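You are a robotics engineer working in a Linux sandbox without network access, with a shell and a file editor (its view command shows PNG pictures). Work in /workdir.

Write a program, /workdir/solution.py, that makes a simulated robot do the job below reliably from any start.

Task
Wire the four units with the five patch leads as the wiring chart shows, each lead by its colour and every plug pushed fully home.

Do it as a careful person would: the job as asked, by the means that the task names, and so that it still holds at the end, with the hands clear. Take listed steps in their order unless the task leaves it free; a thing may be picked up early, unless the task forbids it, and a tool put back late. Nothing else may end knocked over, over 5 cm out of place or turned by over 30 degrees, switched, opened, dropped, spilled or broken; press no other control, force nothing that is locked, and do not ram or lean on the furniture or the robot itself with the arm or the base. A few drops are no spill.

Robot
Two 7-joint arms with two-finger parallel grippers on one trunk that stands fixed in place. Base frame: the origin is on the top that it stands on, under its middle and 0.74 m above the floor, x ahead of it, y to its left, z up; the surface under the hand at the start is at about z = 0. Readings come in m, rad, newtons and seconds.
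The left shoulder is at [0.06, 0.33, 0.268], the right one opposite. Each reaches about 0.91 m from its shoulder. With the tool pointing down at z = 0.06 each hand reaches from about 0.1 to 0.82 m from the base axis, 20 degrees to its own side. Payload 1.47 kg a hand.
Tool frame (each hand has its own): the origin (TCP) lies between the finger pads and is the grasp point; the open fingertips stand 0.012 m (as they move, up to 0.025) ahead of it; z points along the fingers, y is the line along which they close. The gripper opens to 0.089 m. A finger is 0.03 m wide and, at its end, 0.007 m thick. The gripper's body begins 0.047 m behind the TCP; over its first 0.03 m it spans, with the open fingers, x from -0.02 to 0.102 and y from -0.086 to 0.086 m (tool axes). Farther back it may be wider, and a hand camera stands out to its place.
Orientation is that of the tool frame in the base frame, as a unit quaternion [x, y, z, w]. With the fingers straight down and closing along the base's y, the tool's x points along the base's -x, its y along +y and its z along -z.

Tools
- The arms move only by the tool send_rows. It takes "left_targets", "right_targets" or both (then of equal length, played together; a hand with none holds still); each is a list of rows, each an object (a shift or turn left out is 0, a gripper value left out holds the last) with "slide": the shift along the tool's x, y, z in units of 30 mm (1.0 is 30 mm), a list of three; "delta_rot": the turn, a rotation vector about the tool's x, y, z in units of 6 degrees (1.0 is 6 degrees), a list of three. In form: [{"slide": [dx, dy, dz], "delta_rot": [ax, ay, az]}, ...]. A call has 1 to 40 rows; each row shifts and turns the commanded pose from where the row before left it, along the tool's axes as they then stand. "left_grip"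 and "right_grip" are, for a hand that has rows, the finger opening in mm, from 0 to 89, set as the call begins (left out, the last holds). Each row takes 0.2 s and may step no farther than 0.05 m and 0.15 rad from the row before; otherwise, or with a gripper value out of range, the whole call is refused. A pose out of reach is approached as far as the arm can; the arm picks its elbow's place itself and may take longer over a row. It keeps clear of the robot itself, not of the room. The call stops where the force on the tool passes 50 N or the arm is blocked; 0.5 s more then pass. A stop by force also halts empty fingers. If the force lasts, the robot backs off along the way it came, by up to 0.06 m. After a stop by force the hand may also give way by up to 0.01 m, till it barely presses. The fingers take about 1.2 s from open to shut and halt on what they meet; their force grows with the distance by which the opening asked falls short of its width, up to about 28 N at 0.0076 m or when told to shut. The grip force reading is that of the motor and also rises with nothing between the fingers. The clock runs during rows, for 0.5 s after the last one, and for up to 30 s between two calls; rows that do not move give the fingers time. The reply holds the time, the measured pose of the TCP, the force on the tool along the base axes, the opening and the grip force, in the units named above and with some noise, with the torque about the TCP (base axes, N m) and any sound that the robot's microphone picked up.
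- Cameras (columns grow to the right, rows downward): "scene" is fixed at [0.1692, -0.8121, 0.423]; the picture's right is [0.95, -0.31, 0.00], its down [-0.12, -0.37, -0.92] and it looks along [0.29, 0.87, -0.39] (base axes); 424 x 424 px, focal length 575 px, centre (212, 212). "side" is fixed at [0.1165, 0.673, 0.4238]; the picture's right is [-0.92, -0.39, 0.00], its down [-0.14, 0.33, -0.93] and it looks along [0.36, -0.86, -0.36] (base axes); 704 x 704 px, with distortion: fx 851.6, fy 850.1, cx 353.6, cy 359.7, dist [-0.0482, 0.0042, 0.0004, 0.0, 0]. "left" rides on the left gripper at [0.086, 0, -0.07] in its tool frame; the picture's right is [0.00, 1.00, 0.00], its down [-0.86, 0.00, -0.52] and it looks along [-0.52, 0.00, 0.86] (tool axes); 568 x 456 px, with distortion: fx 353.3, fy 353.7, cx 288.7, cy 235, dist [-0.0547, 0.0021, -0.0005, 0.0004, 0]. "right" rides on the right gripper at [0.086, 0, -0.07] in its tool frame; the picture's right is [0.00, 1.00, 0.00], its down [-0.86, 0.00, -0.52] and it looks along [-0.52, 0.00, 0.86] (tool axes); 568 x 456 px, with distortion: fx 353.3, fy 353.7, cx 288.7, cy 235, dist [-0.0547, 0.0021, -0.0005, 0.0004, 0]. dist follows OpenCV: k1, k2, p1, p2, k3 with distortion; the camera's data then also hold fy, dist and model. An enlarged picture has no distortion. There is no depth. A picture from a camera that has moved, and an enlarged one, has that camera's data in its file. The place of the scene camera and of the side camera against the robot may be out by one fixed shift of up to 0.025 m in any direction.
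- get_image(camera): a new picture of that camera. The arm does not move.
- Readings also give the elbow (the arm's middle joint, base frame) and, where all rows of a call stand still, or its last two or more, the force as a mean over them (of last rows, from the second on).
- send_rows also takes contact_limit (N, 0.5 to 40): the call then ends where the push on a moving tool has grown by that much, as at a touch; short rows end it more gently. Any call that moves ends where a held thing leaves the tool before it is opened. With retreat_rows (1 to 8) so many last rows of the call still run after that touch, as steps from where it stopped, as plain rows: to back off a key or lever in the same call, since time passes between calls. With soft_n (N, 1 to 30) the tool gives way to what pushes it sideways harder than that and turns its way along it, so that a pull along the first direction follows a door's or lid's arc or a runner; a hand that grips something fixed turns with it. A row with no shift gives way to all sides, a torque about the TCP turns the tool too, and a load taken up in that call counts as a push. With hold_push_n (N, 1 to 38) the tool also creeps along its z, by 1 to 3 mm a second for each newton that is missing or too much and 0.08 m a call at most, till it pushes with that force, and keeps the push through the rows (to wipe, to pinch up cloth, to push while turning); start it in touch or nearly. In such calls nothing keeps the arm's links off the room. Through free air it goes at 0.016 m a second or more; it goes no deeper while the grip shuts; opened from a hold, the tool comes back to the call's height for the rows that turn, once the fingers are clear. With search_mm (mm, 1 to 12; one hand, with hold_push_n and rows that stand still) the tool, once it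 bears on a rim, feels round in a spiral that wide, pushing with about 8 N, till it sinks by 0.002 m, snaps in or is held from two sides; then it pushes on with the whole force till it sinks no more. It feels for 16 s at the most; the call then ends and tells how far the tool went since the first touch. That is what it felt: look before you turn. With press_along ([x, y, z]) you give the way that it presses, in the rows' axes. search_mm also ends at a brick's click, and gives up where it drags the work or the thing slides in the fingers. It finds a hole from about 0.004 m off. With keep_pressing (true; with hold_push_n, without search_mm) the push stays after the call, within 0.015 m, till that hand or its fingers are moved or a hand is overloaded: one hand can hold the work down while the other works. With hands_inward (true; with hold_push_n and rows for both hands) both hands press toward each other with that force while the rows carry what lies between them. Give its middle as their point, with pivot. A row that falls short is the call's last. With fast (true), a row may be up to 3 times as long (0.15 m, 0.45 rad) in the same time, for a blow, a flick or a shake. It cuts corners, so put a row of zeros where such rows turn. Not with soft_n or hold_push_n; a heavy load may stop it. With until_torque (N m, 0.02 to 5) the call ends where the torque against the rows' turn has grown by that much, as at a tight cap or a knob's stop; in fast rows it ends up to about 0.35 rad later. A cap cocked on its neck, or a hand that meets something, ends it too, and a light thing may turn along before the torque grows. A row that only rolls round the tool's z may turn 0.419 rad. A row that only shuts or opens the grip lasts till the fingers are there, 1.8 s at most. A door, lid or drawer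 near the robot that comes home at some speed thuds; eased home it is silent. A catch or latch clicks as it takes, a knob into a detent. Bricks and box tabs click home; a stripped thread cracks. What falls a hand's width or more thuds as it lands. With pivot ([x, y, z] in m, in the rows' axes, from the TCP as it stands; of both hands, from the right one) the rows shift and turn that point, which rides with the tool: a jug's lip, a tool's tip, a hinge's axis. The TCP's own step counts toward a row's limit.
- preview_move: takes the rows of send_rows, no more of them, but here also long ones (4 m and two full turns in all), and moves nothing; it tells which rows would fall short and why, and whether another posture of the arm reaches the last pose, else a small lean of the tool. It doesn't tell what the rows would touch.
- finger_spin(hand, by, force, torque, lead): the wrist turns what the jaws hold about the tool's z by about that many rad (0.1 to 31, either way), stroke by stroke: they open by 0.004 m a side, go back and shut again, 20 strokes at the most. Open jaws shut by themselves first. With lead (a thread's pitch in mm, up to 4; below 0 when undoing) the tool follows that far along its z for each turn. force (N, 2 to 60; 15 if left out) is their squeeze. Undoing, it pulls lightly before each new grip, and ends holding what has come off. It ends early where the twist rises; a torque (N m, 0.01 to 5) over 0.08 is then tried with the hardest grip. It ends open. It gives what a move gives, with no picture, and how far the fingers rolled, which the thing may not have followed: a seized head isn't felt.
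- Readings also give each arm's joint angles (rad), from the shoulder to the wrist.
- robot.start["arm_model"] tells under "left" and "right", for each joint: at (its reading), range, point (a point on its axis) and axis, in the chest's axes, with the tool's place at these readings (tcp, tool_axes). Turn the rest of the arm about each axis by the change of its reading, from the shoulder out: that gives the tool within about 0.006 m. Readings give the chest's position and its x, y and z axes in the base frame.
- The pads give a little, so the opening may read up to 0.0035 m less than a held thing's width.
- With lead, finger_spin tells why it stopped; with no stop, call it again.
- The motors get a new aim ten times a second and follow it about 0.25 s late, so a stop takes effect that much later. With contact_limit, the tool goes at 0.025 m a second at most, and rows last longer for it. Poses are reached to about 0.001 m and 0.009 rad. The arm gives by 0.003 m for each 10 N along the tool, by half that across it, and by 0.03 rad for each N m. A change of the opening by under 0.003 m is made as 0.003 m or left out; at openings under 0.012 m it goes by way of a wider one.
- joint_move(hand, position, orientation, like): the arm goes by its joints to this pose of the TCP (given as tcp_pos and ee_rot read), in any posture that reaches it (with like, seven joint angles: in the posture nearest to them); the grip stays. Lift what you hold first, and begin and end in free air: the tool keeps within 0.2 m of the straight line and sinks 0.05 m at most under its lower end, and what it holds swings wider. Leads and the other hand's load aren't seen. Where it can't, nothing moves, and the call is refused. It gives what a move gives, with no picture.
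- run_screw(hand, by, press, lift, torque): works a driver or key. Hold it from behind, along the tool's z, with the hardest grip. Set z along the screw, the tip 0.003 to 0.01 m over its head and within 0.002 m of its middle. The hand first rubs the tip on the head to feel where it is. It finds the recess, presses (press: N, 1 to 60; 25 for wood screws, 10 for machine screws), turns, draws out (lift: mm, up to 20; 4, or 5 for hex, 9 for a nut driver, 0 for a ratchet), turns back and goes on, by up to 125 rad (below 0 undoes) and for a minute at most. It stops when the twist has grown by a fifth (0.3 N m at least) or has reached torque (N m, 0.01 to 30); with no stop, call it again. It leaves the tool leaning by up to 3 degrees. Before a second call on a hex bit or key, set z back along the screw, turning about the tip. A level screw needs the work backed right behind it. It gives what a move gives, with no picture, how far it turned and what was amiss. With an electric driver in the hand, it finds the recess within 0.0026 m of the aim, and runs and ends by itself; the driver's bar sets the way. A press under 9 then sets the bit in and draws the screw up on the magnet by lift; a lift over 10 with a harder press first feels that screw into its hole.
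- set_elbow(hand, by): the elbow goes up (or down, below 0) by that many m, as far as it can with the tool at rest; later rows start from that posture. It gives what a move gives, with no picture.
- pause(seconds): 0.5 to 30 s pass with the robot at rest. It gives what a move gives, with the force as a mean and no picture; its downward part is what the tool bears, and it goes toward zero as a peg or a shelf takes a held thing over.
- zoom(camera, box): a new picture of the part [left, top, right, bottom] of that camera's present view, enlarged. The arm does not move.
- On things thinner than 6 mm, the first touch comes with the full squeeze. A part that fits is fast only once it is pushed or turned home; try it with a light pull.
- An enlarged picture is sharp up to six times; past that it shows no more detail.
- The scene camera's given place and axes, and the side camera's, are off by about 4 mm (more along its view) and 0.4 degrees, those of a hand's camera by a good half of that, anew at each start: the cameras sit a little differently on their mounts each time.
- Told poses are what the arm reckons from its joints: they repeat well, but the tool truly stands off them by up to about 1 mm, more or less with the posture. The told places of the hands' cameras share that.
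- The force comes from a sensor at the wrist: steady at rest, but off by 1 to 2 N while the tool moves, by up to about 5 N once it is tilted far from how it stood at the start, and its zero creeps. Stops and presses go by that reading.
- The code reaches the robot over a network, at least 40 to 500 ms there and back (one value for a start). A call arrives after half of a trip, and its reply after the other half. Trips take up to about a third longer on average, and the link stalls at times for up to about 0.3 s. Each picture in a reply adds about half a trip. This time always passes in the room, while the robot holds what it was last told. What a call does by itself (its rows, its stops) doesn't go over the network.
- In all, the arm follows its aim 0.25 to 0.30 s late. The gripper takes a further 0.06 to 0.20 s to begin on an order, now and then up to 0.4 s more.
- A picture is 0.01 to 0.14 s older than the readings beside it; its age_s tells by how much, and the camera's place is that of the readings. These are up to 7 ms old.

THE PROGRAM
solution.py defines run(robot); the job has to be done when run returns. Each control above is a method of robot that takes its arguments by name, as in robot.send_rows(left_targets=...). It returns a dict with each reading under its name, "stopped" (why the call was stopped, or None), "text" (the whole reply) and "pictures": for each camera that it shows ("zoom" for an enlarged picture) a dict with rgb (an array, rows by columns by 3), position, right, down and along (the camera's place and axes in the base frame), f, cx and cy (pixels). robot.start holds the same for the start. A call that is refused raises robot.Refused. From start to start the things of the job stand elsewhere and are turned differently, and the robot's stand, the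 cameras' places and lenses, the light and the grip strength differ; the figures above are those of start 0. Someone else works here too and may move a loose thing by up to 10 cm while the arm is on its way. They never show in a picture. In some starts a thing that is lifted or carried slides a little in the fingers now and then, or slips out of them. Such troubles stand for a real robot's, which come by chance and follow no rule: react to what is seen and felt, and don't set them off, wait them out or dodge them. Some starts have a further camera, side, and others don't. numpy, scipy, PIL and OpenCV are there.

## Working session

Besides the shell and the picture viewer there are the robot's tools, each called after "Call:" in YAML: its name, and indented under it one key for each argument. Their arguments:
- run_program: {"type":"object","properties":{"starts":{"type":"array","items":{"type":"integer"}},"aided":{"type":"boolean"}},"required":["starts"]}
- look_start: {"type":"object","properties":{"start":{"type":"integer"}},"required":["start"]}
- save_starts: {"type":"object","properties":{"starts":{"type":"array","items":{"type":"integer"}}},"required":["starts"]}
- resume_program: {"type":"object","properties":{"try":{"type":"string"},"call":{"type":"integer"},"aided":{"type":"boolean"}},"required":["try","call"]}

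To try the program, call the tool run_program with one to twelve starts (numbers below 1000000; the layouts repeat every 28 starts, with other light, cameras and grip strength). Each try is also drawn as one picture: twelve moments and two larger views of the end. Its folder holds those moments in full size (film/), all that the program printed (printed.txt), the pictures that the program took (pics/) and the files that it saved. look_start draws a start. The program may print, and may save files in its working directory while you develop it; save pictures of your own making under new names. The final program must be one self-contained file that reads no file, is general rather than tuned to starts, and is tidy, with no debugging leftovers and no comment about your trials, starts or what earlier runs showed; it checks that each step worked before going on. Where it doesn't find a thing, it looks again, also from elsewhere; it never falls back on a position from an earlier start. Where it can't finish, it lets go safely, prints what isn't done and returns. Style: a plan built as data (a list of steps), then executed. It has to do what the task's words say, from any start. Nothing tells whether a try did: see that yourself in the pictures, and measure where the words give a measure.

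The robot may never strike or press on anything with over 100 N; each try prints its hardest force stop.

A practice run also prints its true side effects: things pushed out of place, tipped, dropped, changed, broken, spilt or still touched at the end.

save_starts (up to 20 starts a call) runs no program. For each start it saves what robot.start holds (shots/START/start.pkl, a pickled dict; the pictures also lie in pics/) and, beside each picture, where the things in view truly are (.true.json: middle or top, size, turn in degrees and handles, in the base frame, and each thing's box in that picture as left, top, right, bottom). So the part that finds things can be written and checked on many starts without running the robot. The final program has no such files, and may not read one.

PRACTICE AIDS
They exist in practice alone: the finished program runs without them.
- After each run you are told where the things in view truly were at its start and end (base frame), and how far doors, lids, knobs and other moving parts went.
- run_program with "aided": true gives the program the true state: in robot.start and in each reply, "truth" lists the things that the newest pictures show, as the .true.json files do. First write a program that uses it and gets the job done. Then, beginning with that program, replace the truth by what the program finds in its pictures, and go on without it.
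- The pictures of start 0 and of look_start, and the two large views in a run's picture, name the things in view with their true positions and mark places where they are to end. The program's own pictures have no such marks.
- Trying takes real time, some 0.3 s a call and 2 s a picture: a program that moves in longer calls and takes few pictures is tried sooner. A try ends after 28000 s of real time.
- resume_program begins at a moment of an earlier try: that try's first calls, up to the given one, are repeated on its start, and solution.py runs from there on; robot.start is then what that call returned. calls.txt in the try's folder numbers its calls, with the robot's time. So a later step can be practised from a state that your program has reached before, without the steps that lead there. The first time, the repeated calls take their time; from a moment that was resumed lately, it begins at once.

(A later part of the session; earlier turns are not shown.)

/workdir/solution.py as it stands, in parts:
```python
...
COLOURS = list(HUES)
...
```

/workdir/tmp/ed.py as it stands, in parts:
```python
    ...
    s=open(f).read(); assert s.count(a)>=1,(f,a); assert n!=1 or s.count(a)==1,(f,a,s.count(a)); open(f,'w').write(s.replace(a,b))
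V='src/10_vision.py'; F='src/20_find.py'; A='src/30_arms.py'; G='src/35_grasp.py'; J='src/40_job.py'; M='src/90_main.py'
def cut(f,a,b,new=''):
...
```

```bash
cd /workdir && sed -n 1061,1610p solution.py
```

```text
    def nearest_hand(self, place):
        hand = "left" if place[1] > 0 else "right"
        if abs(place[1]) > 0.12 and not self.arms.dazzled(hand):
            return hand
        return self.best_hand(level_pose(place, 0)) or hand

    # ------------------------------------------------------------ looking

    def look(self, with_seated=False):
        """A view without the units and, unless asked for, without the seated plugs."""
        view = self.arms.look()
        view.hide(self.rack.solid())
        for socket in () if with_seated else self.seated:
            for shape in (BODY, BOOT):
                view.hide(self.rack.seat(socket).apply(shape * 1.2))
        return view

    def look_down(self, place, height=0.125, grip=OPENING, with_seated=False):
        """Look down on a place from as near to it as the arm and the chart allow."""
        above = np.array([min(place[0] + 0.03, self.rack.sockets[:, 0].min() + 0.02), place[1], height])
        tcp = within_reach(self.arms.hand, above, REACH[0] + 0.015, REACH[1] - 0.045)
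        self.arms.fly(tool_pose(tcp, tilt=-15 * DEG), grip=grip)
        return self.look(with_seated)

    def look_closely(self, place):
        """Two views of a place, from its left and from its right."""
        asides = (0.06, -0.06) if self.arms.pose.p[1] > place[1] else (-0.06, 0.06)
        return [self.look_down(place + [0, aside, 0]) for aside in asides]

    def find_seated(self, socket):
        """The plug that sits in this socket, home or not; or None."""
        seat = self.rack.seat(socket)
        for aside in (0, 0.06, -0.06):
            view = self.look_down(seat.p + [0, aside, 0], with_seated=True)
            fits = [fit_plug([view], self.wiring[socket], seat.nudged([-out, 0, 0, 0, 0, 0]), SEATED)
                    for out in (0, 5 * MM, 10 * MM)]
            plug, agreement = max(fits, key=lambda fit: fit[1] - 20 * apart(fit[0].p, seat.p))
            if agreement > 0.45:
                return plug
        return None

    def note_plugs(self, views):
        """Update the loose plugs from these views; those that lie outside them are kept."""
        self.views = views
        for colour, known in self.loose.items():
            if not self.empty(colour):
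                known.clear()
                continue
            found = find_plugs(views, colour, self.rack)
            bare = [view.only(colour) for view in views]
            unseen = [plug for plug in known if share(bare, plug.apply(ON_BODY), COLOURS.index(colour), 1) > 0.6
                      and has_tail(bare, colour, plug, 1) and all(apart(plug.p, other.p) > 0.012 for other in found)]
            self.loose[colour] = (found + unseen)[:len(self.empty(colour))]

    def survey(self, colours):
        """Look over the whole bench, and again from elsewhere if plugs of these colours are missing."""
        middle, views = self.rack.sockets.mean(0), []
        for height, backs, asides in SURVEYS:
            for aside, back in itertools.product(asides, backs):
                place = middle + [-back, aside, 0]
                self.arms.use(self.nearest_hand(place))
                views.append(self.look_down(place, height, 0.089))
            self.note_plugs(views)
            if not any(map(self.missing, colours)):
                return

    def scout(self, step):
        """Look closely at the plug to move next, and at the other one if that then seems the better.
        Returns the plug, or None."""
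        colour, places, views, searched = step.subject, [], [], False
        while len(places) < 4:
            if self.missing(colour) and (step.shunned or not self.loose[colour]) and not searched:
                self.survey([colour])
                places, views, searched = [], [], True
            if not self.loose[colour]:
                return None
            plug = min(self.loose[colour], key=partial(self.drawback, step))
            if any(apart(plug.p, place) < 0.045 for place in places):
                return plug
            self.arms.use(self.hand_for(colour, plug) or self.nearest_hand(plug.p))
            places.append(plug.p)
            views += self.look_closely(plug.p)
            self.note_plugs(views)
        return None

    # ------------------------------------------------------------ choosing

    def lead_order(self):
        """The order that leaves each lead a plug clear of the loops before it, and little else lying over it."""
        loops = {colour: cord_path(*map(self.rack.seat, self.sockets(colour))) for colour in COLOURS}
        rooms, crossed, over = {}, {}, {}
        for colour, other in itertools.permutations(COLOURS, 2):
            plugs = self.loose[colour] or [self.rack.seat(self.sockets(colour)[0])]
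            rooms[colour, other] = [apart(loops[other], plug.p).min() for plug in plugs]
            crossed[colour, other] = apart(loops[other][:, None], cord_path(plugs[0], plugs[-1])).min() < 8 * MM
            over[colour, other] = any(lies_over(view, colour, other) for view in self.views)

        def cost(order):
            total = sum(0.3 * crossed[later, first] + 0.4 * over[later, first]
                        for first, later in itertools.combinations(order, 2))
            for index, colour in enumerate(order[1:], 1):
                room = np.min([rooms[colour, other] for other in order[:index]], axis=0).max()
                total += max(0, 1 - room / 0.055) ** 2 * 4
            return total

        order = min(itertools.permutations(COLOURS), key=cost)
        return order

    def best_grasp(self, step, plug, hand):
        """The grasp on this plug with the least hazard, shunning manners that have failed; and that hazard.
        A grasp in which the plug cannot go home is the worse, and more so with a cord across the way back."""
        colour, place = step.subject, plug.level()
        plugs = [(name, each) for name, known in self.loose.items() for each in known]
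        cords, labels = cords_near(self.views, place, plugs)
        own, others = cords[labels == COLOURS.index(colour)], cords[labels != COLOURS.index(colour)]
        units = self.rack.solid(200)
        solids = ([each.apply(PLUG_MARKS) for _, each in plugs if apart(each.p, plug.p) > 8 * MM],
                  [self.rack.seat(socket).apply(SEATED_MARKS) for socket in self.seated] + [units[units[:, 2] > 0]])
        loose, fixed = (place.inverse().apply(np.vstack([np.empty((0, 3)), *points])) for points in solids)
        fixed = fixed[apart(fixed, 0) < 0.14]
        costs = {}
        for grasp in possible_grasps(plug, own, others):
            way = place.apply([tips for tips, _ in grasp.stations])
            if self.rack.depth(way).max() < FARTHEST and (not grasp.by_cord or strain(hand, way[-1], plug.yaw) <= 1):
                costs[grasp] = (hazard(grasp, own, others, loose, fixed) + 0.7 * step.failed[grasp.manner]
                                + 0.2 * grasp.barred + (not grasp.whole) * (0.7 + 0.4 * grasp.barred))
        return min(costs.items(), key=lambda entry: entry[1], default=(None, np.inf))

    def drawback(self, step, plug):
        """What speaks against taking this plug next, rather than its twin."""
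        hand = self.hand_for(step.subject, plug)
        if hand is None:
            return np.inf
        shunned = sum(apart(plug.p, place) < 0.015 for place in step.shunned)
        return self.best_grasp(step, plug, hand)[1] + 0.5 * shunned + 0.1 * strain(hand, plug.p, plug.yaw)

    def clutter(self, colour, view, spots):
        """What speaks against putting a plug of this colour on each of these spots:
        other things that the view shows there, and having put one there before."""
        taken = [label for label in range(PLAIN) if label != COLOURS.index(colour)]
        again = sum(apart(spots, place) < 0.025 for place in self.laid[colour])
        return share([view], spots[:, None] + BERTH, taken, unseen=0.05) + 0.03 * again

    def best_landing(self, colour, view, ours, theirs):
        """The spot for the plug that hangs below the held one, given the seats of the two: on the bare table,
        near its own seat and on that side, and where a hand can take it."""
        side = np.sign(theirs.p[1] - ours.p[1])
        spots = self.rack.bench()
        spots = spots[self.rack.depth(spots) < -0.11]
        starts = spots + LANDING[0] * [1, side, 1]
        misses = [apart(start, within_reach(self.arms.hand, start, *HANG_REACH)) for start in starts]
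        awkward = [self.best_hand(level_pose(spot, side * 80 * DEG), theirs) is None for spot in spots]
        crowding = np.maximum(0, 0.09 - side * (spots - ours.p)[:, 1])
        stretch = np.maximum(0, apart(spots, ours.p) - 0.27)
        cost = (12 * self.clutter(colour, view, spots) + apart(spots, theirs.p) + 30 * np.array(misses) + awkward
                + 8 * (crowding + stretch))
        return spots[cost.argmin()]

    def best_spot(self, colour, view, near, held):
        """Where to lay the held plug: on the bare table near this place, and off the lead's other leg."""
        spots = [spot for spot in self.rack.bench() if strain(self.arms.hand, spot + [held.p[0], 0, 0]) <= 1]
        spots = np.array(sorted(spots, key=partial(apart, near))[:120])
        cost = 6 * self.clutter(colour, view, spots) + 4 * apart(spots, near)
        for other, known in self.loose.items():
            for plug in known:
                cost += apart(spots, plug.p) < 0.045
                if other == colour:
                    leg = plug.apply(grid(np.arange(-0.14, 0, 0.01), [0], [0]))
                    cost += 0.3 * (apart(spots[:, None], leg).min(1) < 0.025) + (apart(spots, plug.p) > CORD_LENGTH)
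        return level_pose(spots[cost.argmin()], 0)

    def ways_to_free(self, step, plug):
        """What to do before another, bolder try at a plug that is not found or cannot be taken: pull out its twin,
        so as to lift the lead by that; or, as a last resort, the seated plug that stands over it."""
        step.failed.clear()
        step.freeings += 1
        step.shunned += [plug.p] if plug else []
        sockets = self.filled(step.subject)
        if plug and not sockets and step.freeings > 3:
            sockets = [socket for socket in self.seated
                       if apart(self.rack.seat(socket).apply(SEATED_MARKS), plug.p).min() < 0.023]
        return [Step("unplug", socket, allowed=2) for socket in sockets[:1]] + [step]

    # ------------------------------------------------------------ handling

    def hover(self, colour, plug):
        """Go above a plug and look at it once more. Returns its pose."""
        self.arms.fly(self.rack.held_back(tool_pose(plug.p, plug.yaw).at_height(HOVER_HEIGHT), FARTHEST), grip=OPENING)
        view = self.look()
        self.views.append(view)
        again, agreement = fit_plug([view.only(colour)], colour, plug, LYING * [1, 1, 0.1, 0.1, 0.1, 0.5])
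        if apart(again.p, plug.p) > 4 * MM or (agreement < 0.35 and share(
                [view.only(colour)], plug.apply(ON_BODY), COLOURS.index(colour), 1) < 0.8):
            raise Trouble(f"the {colour} plug is no longer where it was seen")
        if again.p[2] < BODY_HALF[2] + 2 * MM and abs(again.R[2, 0]) < 6 * DEG:
            return level_pose(view.back_project(view.project(again.p), BODY_HALF[2])[0], again.yaw)
        return again

    def take(self, colour, plug, grasp):
        """Close the fingers on a plug's body or on its cord. Returns the plug's pose in the tool frame."""
        arms = self.arms
        plug = plug.level() if grasp.by_cord else plug
        entry, place, down = (tool_at(plug, tips) for tips, _ in grasp.stations)
        gently = dict(stride=5 * MM, rest=1, contact_limit=5)
        stopped = arms.move(entry.at_height(arms.pose.p[2]), entry, place, grip=grasp.stations[0][1], **gently)
        if grasp.sweep and not stopped:
            arms.grip(grasp.opening)
            stopped = arms.move(down, **gently)
        if arms.miss(down) > (2.5 if stopped else 4) * MM:
            raise Trouble(f"the fingers do not get to the {colour} plug: {stopped or 'the arm fell short'}")
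        width = self.gripped = arms.grip(0)
        if not grasp.holds(width):
            arms.grip(OPENING)
            raise Trouble(f"the fingers shut to {width / MM:.1f} mm at the {colour} plug")
        held = arms.pose.inverse() @ plug.at_height(max(plug.p[2], width / 2))
        return Pose(held.p * [1, 0, 1], TOOL_ON_PLUG @ turn("y", arms.pose.tilt - np.arcsin(plug.R[2, 0])))

    def take_seated(self, socket, plug):
        """Close the fingers on a plug in a socket. Returns its pose in the tool frame, and the force in free air."""
        self.arms.use(self.nearest_hand(plug.p))
        self.arms.fly(tool_pose(plug.p, plug.yaw).at_height(SAFE_HEIGHT), grip=OPENING)
        zero = self.arms.force
        held = self.take(self.wiring[socket], plug, Grasp())
        self.ease(zero)
        return held, zero

    def carry(self, *way):
        """Move what is held, gently, and stop if its cord catches."""
        stopped = self.arms.move(*way, stride=0.02, rest=2, contact_limit=5)
        if self.arms.width < 0.6 * self.gripped:
            raise Trouble("the plug slipped out of the fingers")
        if stopped:
            raise Trouble("the lead caught on something")

    def lift(self, grasp):
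        """The way up from the table. It begins backward, which slackens the plug's cord and draws the plug from
        under others; but not toward a cord that crosses there."""
        here = self.arms.pose
        start = here.shifted(-max(20 * MM, 0.7 * grasp.setback) * (not grasp.barred) * heading(here.yaw))
        up = start.at_height(CARRY_HEIGHT)
        return here.shifted(6 * MM * UP), start.shifted(12 * MM * UP), up, self.rack.held_back(up, -0.04)

    def draw_free(self, colour):
        """Lift a loose lead by the held plug till it hangs free of all others, and let its other plug come down
        on top of them; else two leads could end hooked round each other. Returns the socket for the held plug,
        which is the one that keeps the cord from twisting."""
        arms = self.arms
        self.loose[colour].clear()
        middle = self.rack.sockets[self.sockets(colour)].mean(0) * [1, 1, 0] + [-0.12, 0, HANG_HEIGHT]
        self.carry(tool_pose(within_reach(arms.hand, arms.pose.at_height(HANG_HEIGHT).p, *HANG_REACH)),
                   tool_pose(within_reach(arms.hand, middle, *HANG_REACH), tilt=-10 * DEG))
        view = self.look()
        side = bend_side(view, colour)
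        theirs, ours = self.sockets(colour)[::side]
        spot = self.best_landing(colour, view, self.rack.seat(ours), self.rack.seat(theirs))
        way = spot * [1, 1, 0] + LANDING * [1, side, 1]
        self.carry(*(tool_pose(within_reach(arms.hand, place, *HANG_REACH)) for place in way))
        self.loose[colour].append(level_pose(spot, side * 60 * DEG))
        self.laid[colour].append(spot)
        return ours

    def lay_down(self, colour, held, near):
        """Lay the held plug on a free spot near this place. It comes from behind, or its cord would push it on."""
        arms = self.arms
        self.carry(arms.pose.at_height(CARRY_HEIGHT), tool_pose(near).at_height(CARRY_HEIGHT))
        spot = self.best_spot(colour, self.look(), near, held)
        goal = tool_at(spot, [held.p[0], 0, -BODY_HALF[2]])
        behind = goal.shifted([-0.03 * (strain(arms.hand, goal.p - [0.03, 0, 0]) <= 1), 0, 0.03])
        self.carry(behind.at_height(CARRY_HEIGHT - 0.01))
        arms.move(behind, goal.shifted(0.01 * UP), goal, stride=5 * MM, contact_limit=3)
        arms.grip(WIDE)
        self.loose[colour].append(spot)
        self.laid[colour].append(spot.p)

    def resting_place(self, seat):
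        """Where a plug is laid down on its way to that seat, so that the hand which is to plug it in can take it."""
        y = seat.p[1] if strain(self.arms.hand, seat.p, seat.yaw) <= 1 else np.clip(seat.p[1], -0.08, 0.08)
        return np.array([seat.p[0] - 0.2, y, 0])

    # ------------------------------------------------------------ plugging in

    def before_socket(self, socket, held):
        """Where the tool stands when the plug that it holds points at this socket from a little way off."""
        seat = self.rack.seat(socket)
        tool = tool_pose(seat.p, seat.yaw)
        return tool.shifted(-tool.R @ held.p - (PIN_LENGTH + STAND_OFF) * seat.R[:, 0])

    def withdraw(self, colour, socket, held):
        """Pull the held plug straight back from its socket, and lay it down."""
        arms, inward = self.arms, heading(self.rack.yaw)
        arms.slide(-max(0, (arms.pose.p - self.before_socket(socket, held).p) @ inward + 5 * MM) * inward)
        if arms.width > 2 * MM:
            self.lay_down(colour, held, self.rack.seat(socket).p - 0.11 * inward)

    def aim(self, colour, socket, held):
        """From one look at the held plug and its socket: the plug's pose in the tool frame, and its seat."""
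        view = self.arms.look_between_fingers()
        held = view.tool.inverse() @ measure_held(view, colour, view.tool @ held, self.arms.width > NARROW)
        ring, score = best_ring(view, self.rack.sockets[socket], 5 * MM)
        seat = self.rack.seat(socket)
        if score > 0.08:
            seat = seat.shifted(ring - self.rack.sockets[socket])
        return held, seat

    def ease(self, wanted):
        """Give way, or lean, till the force on the hand is about the one wanted."""
        for _ in range(4):
            load = self.arms.force - wanted
            if np.linalg.norm(load) < 3:
                return
            self.arms.slide(load * 0.3 * MM, rest=1)

    def push_home(self, colour, home, zero, must_snap=False):
        """Push the held plug, whose pin is in the hole, till it snaps in and its body meets the unit.
        home is where the tool should then stand, and zero the force that it felt in free air."""
        arms = self.arms
        inward = heading(self.rack.yaw)
        snaps = arms.heard["snap"]

        def gap():
            return (home.p - arms.pose.p) @ inward

        def is_short():
            return arms.heard["snap"] == snaps and (must_snap or gap() > 2.5 * MM)

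        for push in (21, 26, 31):
            arms.slide((gap() + push * 0.6 * MM) * inward, stride=1.5 * MM,
                       contact_limit=max(2.0, push + (arms.force - zero) @ inward))
            if not is_short() or gap() < -MM:
                break
            self.ease(zero)
        for lean in (11, 1):
            self.ease(zero - lean * inward)
        if is_short():
            raise Trouble(f"the {colour} plug does not go home")

    def insert(self, colour, socket, held):
        """Bring the held plug's pin into the socket and push it home. Returns whether it was held squarely,
        with the fingers well clear of the unit; if not, it may have stuck just short of its seat."""
        arms = self.arms
        held, seat = self.aim(colour, socket, held)
        home = seat @ held.inverse()
        clearance = -self.rack.depth(home.apply(grid([-FINGER_HALF], [0], (SHUT_TIP, -5 * MM)))).max()
        if abs(home.tilt) > 12 * DEG or clearance < 0.5 * MM:
            raise Trouble(f"the {colour} plug has shifted too far in the fingers")
        inward = seat.R[:, 0]
        self.carry(home.shifted(-(PIN_LENGTH + 4 * MM) * inward))
        zero = arms.force
        arms.move(home.shifted(-(PIN_LENGTH - 5.5 * MM) * inward), stride=1.5 * MM, contact_limit=7)
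        depth = PIN_LENGTH - (home.p - arms.pose.p) @ inward
        if depth < 3 * MM:
            arms.follow([], rest=3, hold_push_n=12, search_mm=5, press_along=(arms.pose.R.T @ inward).tolist())
            depth = PIN_LENGTH - (home.p - arms.pose.p) @ inward
            self.ease(zero)
        if depth < 3 * MM:
            raise Trouble(f"the {colour} plug's pin does not find the hole")
        self.push_home(colour, home, zero, must_snap=True)
        return abs(home.tilt) < 3.5 * DEG and clearance > 3 * MM

    def leave_seated(self, socket):
        """Let go of a plug that is home, see that it stays, and note how deep it seems. Returns its pose."""
        self.seated[socket] = self.arms.hand, np.inf
        self.arms.grip(OPENING)
        plug = self.find_seated(socket)
        if plug is None:
            del self.seated[socket]
            raise Trouble(f"the {self.wiring[socket]} plug has not stayed in its socket")
        self.seated[socket] = self.arms.hand, self.rack.depth(plug.p)
        return plug

    def give_way(self):
        """Slacken a cord that pulls at the hand."""
        pull = self.arms.force * [1, 1, 0]
        if np.linalg.norm(pull) > 1.8:
            self.arms.slide(0.035 * unit(pull), stride=5 * MM, contact_limit=8)

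    def let_go(self):
        """Set down whatever the working hand still holds, and lift the hand gently, clear of any cord."""
        arms = self.arms
        if arms.hand is None:
            return
        if arms.reading("finger_force") > 10 and arms.width > 0.6 * MM:
            self.give_way()
            arms.move(arms.pose.at_height(SHUT_TIP + LOW_TIP), stride=5 * MM, contact_limit=3)
            arms.grip(WIDE)
        for _ in range(5):
            self.give_way()
            if arms.pose.p[2] > CLEAR_HEIGHT - MM or not arms.move(arms.pose.at_height(CLEAR_HEIGHT), contact_limit=3):
                return

    # ------------------------------------------------------------ the steps

    def calibrate(self, step):
        self.arms.calibrate(step.subject)

    def find_units(self, step):
        """Look along the row of units; each try does so from other places."""
        x, shift = ((0.35, 0.0), (0.38, 0.05), (0.33, -0.05))[step.tries - 1]
        for hand, ys in (("left", (0.19, 0.07)), ("right", (-0.30, -0.19, -0.07))):
            self.arms.use(hand)
            for y in ys:
                place = within_reach(hand, np.array([x, y + shift, 0.13]), 0.29, REACH[1])
                self.arms.fly(tool_pose(place, tilt=22 * DEG), grip=0.089)
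                self.views.append(self.arms.look())
        self.rack = find_rack(self.views, 2 * len(COLOURS)) or find_rack(self.views[-5:], 2 * len(COLOURS))
        if not self.rack:
            raise Trouble("the row of sockets is not found")

    def read_chart(self, step):
        """Read each socket's colour off the chart; each try does so from another place."""
        places = (("right", -0.08, 0, 50), ("left", -0.08, 0.04, 50), ("right", -0.05, -0.03, 55))
        hand, ahead, aside, tilt = places[step.tries - 1]
        self.arms.use(hand)
        place = self.rack.sockets.mean(0) + [ahead, aside, 0]
        self.arms.fly(tool_pose(place, tilt=tilt * DEG).at_height(0.25), grip=0.089)
        self.wiring = chart_colours(self.arms.look())
        if not self.wiring:
            raise Trouble("the chart cannot be read")

    def find_leads(self, step):
        """Find the leads, and plan a step for each."""
        self.survey(COLOURS)
        return [wire(colour) for colour in self.lead_order()]

    def plug_in(self, step):
        """Get one more plug of a lead home, or at least to a better place; the step stays till both are home."""
        colour, arms = step.subject, self.arms
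        if not self.empty(colour):
            return []
        plug = self.scout(step)
        if plug is None or self.drawback(step, plug) == np.inf or step.troubles >= 3:
            return self.ways_to_free(step, plug)
        arms.use(self.hand_for(colour, plug))
        pose = self.hover(colour, plug)
        grasp, risk = self.best_grasp(step, pose, arms.hand)
        if risk > 1.5 + 0.5 * step.freeings:
            return self.ways_to_free(step, plug)
        step.failed[grasp.manner] += 1
        step.shunned.append(plug.p)
        held = self.take(colour, pose, grasp)
        self.loose[colour].remove(plug)
        self.carry(*self.lift(grasp))
        step.failed.clear()
        step.shunned.clear()
        if grasp.by_cord:
            self.lay_down(colour, held, plug.p - grasp.setback * (not grasp.barred) * heading(plug.yaw))
            return [step]
        socket = self.empty(colour)[0] if self.filled(colour) else self.draw_free(colour)
        seat = self.rack.seat(socket)
        if not grasp.whole or strain(arms.hand, seat.p, seat.yaw) > 1:
            self.lay_down(colour, held, self.resting_place(seat))
            return [step]
        ready = self.before_socket(socket, held)
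        self.carry(ready.at_height(CARRY_HEIGHT), ready)
        try:
            squarely = self.insert(colour, socket, held)
        except Trouble:
            self.withdraw(colour, socket, held)
            raise
        plug = self.leave_seated(socket)
        return [step] if squarely else [Step("press_home", (socket, plug)), step]

    def unplug(self, step):
        """Pull a seated plug out and lay it down; the check will have it plugged in again."""
        socket = step.subject
        if socket in self.seated:
            held, _ = self.take_seated(socket, self.rack.seat(socket))
            del self.seated[socket]
            self.withdraw(self.wiring[socket], socket, held)
            del self.arms.heard["pop"]

    def press_home(self, step):
        """Take a plug that may be short of its seat, squarely, and push it home."""
        socket, plug = step.subject
        _, zero = self.take_seated(socket, plug)
        try:
            self.push_home(self.wiring[socket], self.arms.pose.shifted(self.rack.seat(socket).p - plug.p), zero)
        finally:
            self.arms.grip(OPENING)
        self.leave_seated(socket)

    def check(self, step):
        """See that each plug is still as deep as it went, and as the others; plan what is amiss, and another check."""
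        sockets = range(len(self.wiring)) if step.subject is None else step.subject
        notes = [(socket, *self.seated.get(socket, (self.nearest_hand(self.rack.sockets[socket]), np.inf)))
                 for socket in sockets]
        steps = []
        for socket, hand, depth in sorted(notes, key=lambda note: note[1] != self.arms.hand):
            self.arms.use(hand)
            plug = self.find_seated(socket)
            if plug is None or self.rack.depth(plug.p) < depth - MM:
                self.seated.pop(socket, None)
                steps.append(Step("press_home", (socket, plug)) if plug else wire(self.wiring[socket]))
            elif self.stands_proud(plug):
                steps += [Step("unplug", socket, allowed=2), wire(self.wiring[socket])]
        return steps + [step] if steps and step.tries < step.allowed else []

    def retire(self, step):
        self.let_go()
        self.arms.park()


# ---------------------------------------------------------------- the plan

MOST_STEPS = 100


def make_plan():
    return [Step("calibrate", "right", allowed=6, vital=True),
            Step("calibrate", "left", allowed=6, vital=True),
            Step("find_units", vital=True),
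            Step("read_chart", vital=True),
            Step("find_leads", vital=True),
            Step("check", allowed=4)]


def execute(job, plan):
    """Work through the steps. One that fails is tried again; only a vital one that keeps failing ends the job.
    Where a plug is heard to come out, the seated ones are checked at once."""
    steps = deque(plan)
    done = 0
    while steps and done < MOST_STEPS:
        step = steps.popleft()
        if step.tries == step.allowed:
            if step.vital:
                return
            continue
        step.tries += 1
        done += 1
        try:
            steps.extendleft(reversed(getattr(job, step.action)(step) or []))
            step.troubles = 0
        except (Trouble, ValueError, cv2.error) as trouble:
            step.troubles += 1
            print(f"{step.action}: {trouble}")
            job.let_go()
            steps.appendleft(step)
        if job.arms.heard.pop("pop", 0):
            steps.appendleft(Step("check", list(job.seated)))


def run(robot):
    job = Job(robot)
    execute(job, make_plan())
    execute(job, [Step("retire")])
    if not job.wiring:
        print("Not done: no lead is plugged in.")
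    for socket, colour in enumerate(job.wiring):
        if socket not in job.seated:
            print(f"Not done: the {colour} plug in socket {socket + 1} from the left.")
```

```bash
cd /workdir && grep -n -A3 "order = min(itertools.permutations" src/40_job.py; python3 - <<'E'
import re
p='src/40_job.py'
s=open(p).read()
s2=re.sub(r"        order = min\(itertools.permutations\(COLOURS\), key=cost\)\n(.*#DBG\n)*        return order\n", "        return min(itertools.permutations(COLOURS), key=cost)\n", s)
assert s2!=s
open(p,'w').write(s2)
E
./build.sh final; diff solution.py tmp/final_v11.py; head -5 runs/041_start476/calls.txt; grep -n -i "thud\|pop" runs/041_start4{76,79}/calls.txt | head; cat runs/041_start476/printed.txt runs/041_start479/printed.txt; cat tmp/pf.py
```

```text
198:        order = min(itertools.permutations(COLOURS), key=cost)
199-        print('order', ' '.join(order), f'{cost(order):.1f}', 'over', [a[0] + b[0] for a, b in over if over[a, b]], 'crossed', [b[0] + a[0] for a, b in itertools.combinations(order, 2) if crossed[b, a]])  #DBG
200-        return order
201-
1609 solution.py
1166c1166,1167
<         return min(itertools.permutations(COLOURS), key=cost)
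---
>         order = min(itertools.permutations(COLOURS), key=cost)
>         return order
1 2.1 s send_rows
2 6.9 s joint_move
3 8.3 s send_rows
4 8.7 s get_image
5 11.2 s send_rows
plug_in: the yellow plug has shifted too far in the fingers
plug_in: the blue plug does not go home
plug_in: the fingers shut to 2.1 mm at the green plug
plug_in: the fingers shut to 1.6 mm at the green plug
plug_in: the plug slipped out of the fingers
# pf.py run_start cols size idx...
import sys,cv2,glob,numpy as np
d=f'/workdir/runs/{sys.argv[1].replace("_","_start")}/pics'; cols=int(sys.argv[2]); size=int(sys.argv[3]); ims=[]
fs=sorted(glob.glob(d+'/*.png'))
for k in sys.argv[4:]:
    f=min(fs,key=lambda f:abs(int(f.split('/')[-1][:3])-int(k)))
    im=cv2.imread(f); im=cv2.resize(im,None,fx=size/max(im.shape[:2]),fy=size/max(im.shape[:2]),interpolation=cv2.INTER_AREA)[::-1,::-1]
    im=np.ascontiguousarray(im[:int(size*456/568)]); cv2.putText(im,f.split('/')[-1][:-4],(5,20),0,0.6,(255,0,255),2); ims.append(im)
H=max(i.shape[0] for i in ims); W=max(i.shape[1] for i in ims)
M=np.zeros(((len(ims)+cols-1)//cols*H,cols*W,3),np.uint8)
for k,i in enumerate(ims): M[k//cols*H:k//cols*H+i.shape[0],k%cols*W:k%cols*W+i.shape[1]]=i
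cv2.imwrite('/workdir/tmp/a.png',M)
```

View /workdir/runs/041_start476/film.png

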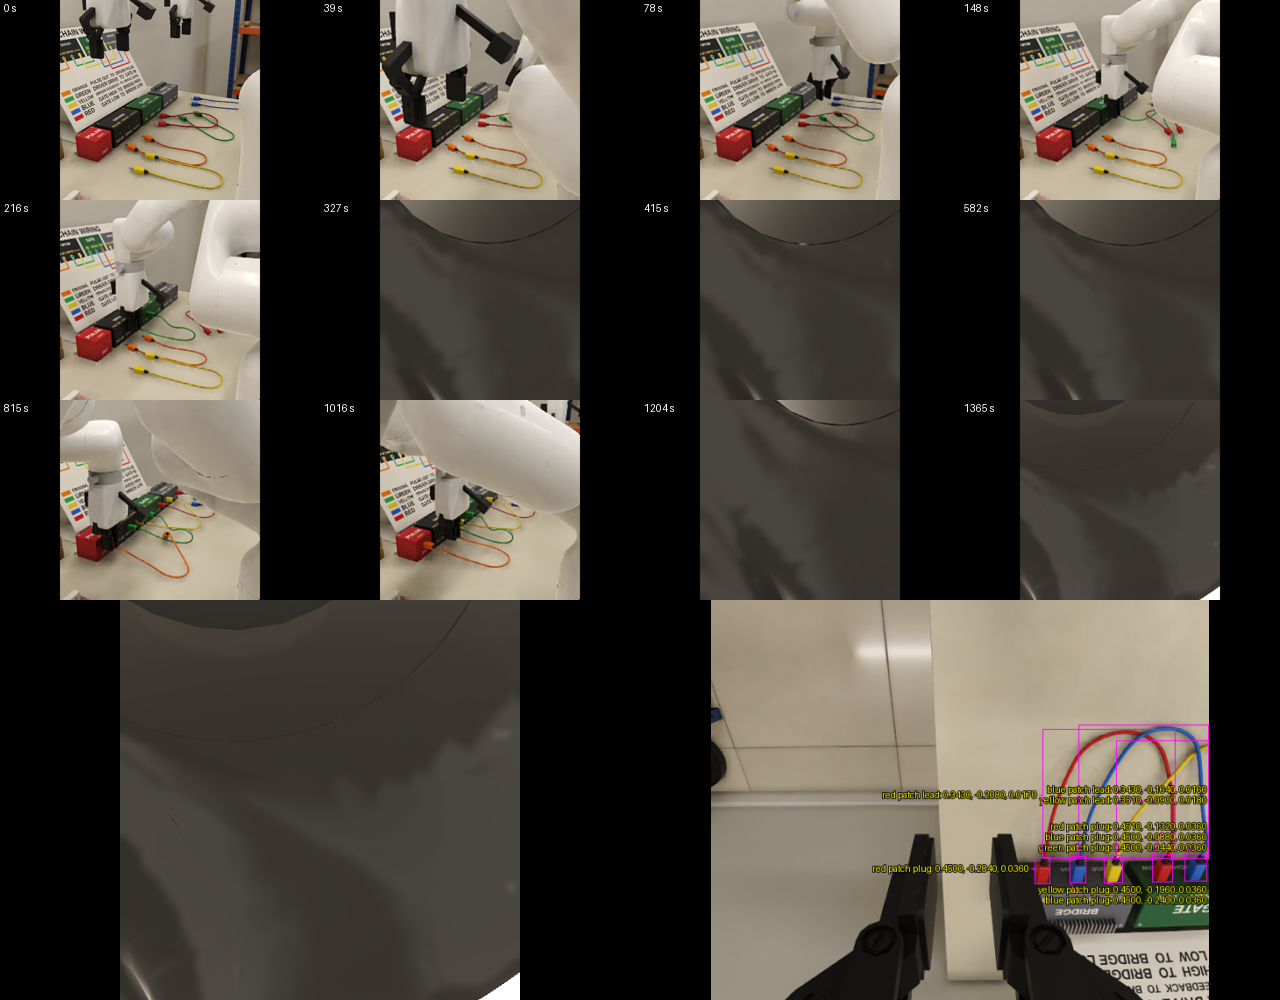

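```bash
cd /workdir && ls runs/041_start476/pics/*zoom.png | xargs -n1 basename | tr '\n' ' '; echo; sed -n '325,420p' runs/041_start476/calls.txt | tr '\n' ';' | sed 's/ s send_rows//g'; python3 tmp/pf.py 041_476 5 300 $(ls runs/041_start476/pics/*zoom.png | xargs -n1 basename | cut -c1-3)
```

```text
070_zoom.png 103_zoom.png 162_zoom.png 187_zoom.png 219_zoom.png 243_zoom.png 269_zoom.png 297_zoom.png 382_zoom.png 404_zoom.png 432_zoom.png 469_zoom.png 505_zoom.png 
325 912.5 s get_image;326 917.4;327 919.1;328 924.4;329 942.0;330 942.3 s get_image;331 960.4;332 970.0;333 970.3 s zoom;334 971.9;335 974.1;336 977.8;337 979.2;338 980.5;339 981.9;340 983.1;341 984.5;342 986.8;343 987.0 s get_image;344 989.5;345 989.9 s get_image;346 992.1;347 992.4 s get_image;348 996.5;349 996.8 s get_image;350 1001.8;351 1003.2;352 1008.6;353 1016.2;354 1016.5 s zoom;355 1018.1;356 1020.3;357 1024.2;358 1025.6;359 1026.8;360 1028.0;361 1029.5;362 1030.7;363 1031.9;364 1033.2;365 1035.4;366 1035.7 s get_image;367 1039.3;368 1041.5;369 1041.9 s get_image;370 1044.1;371 1044.4 s get_image;372 1047.6;373 1047.9 s get_image;374 1052.7;375 1054.3;376 1059.7;377 1082.2;378 1082.5 s get_image;379 1098.7;380 1108.8;381 1109.1 s zoom;382 1110.7;383 1112.8;384 1116.1;385 1118.5;386 1121.4;387 1124.3;388 1125.7;389 1127.0;390 1128.4;391 1129.6;392 1133.3;393 1139.8;394 1140.1 s get_image;395 1143.2;396 1148.3;397 1150.0;398 1158.5;399 1160.6;400 1160.9 s get_image;401 1162.9;402 1163.3 s get_image;403 1165.9;404 1166.2 s get_image;405 1168.2;406 1168.5 s get_image;407 1172.0;408 1172.2 s get_image;409 1177.0;410 1178.7;411 1184.0;412 1204.2;413 1204.5 s get_image;414 1227.1;415 1237.9;416 1238.2 s zoom;417 1239.9;418 1242.1;419 1245.7;420 1247.2;
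```

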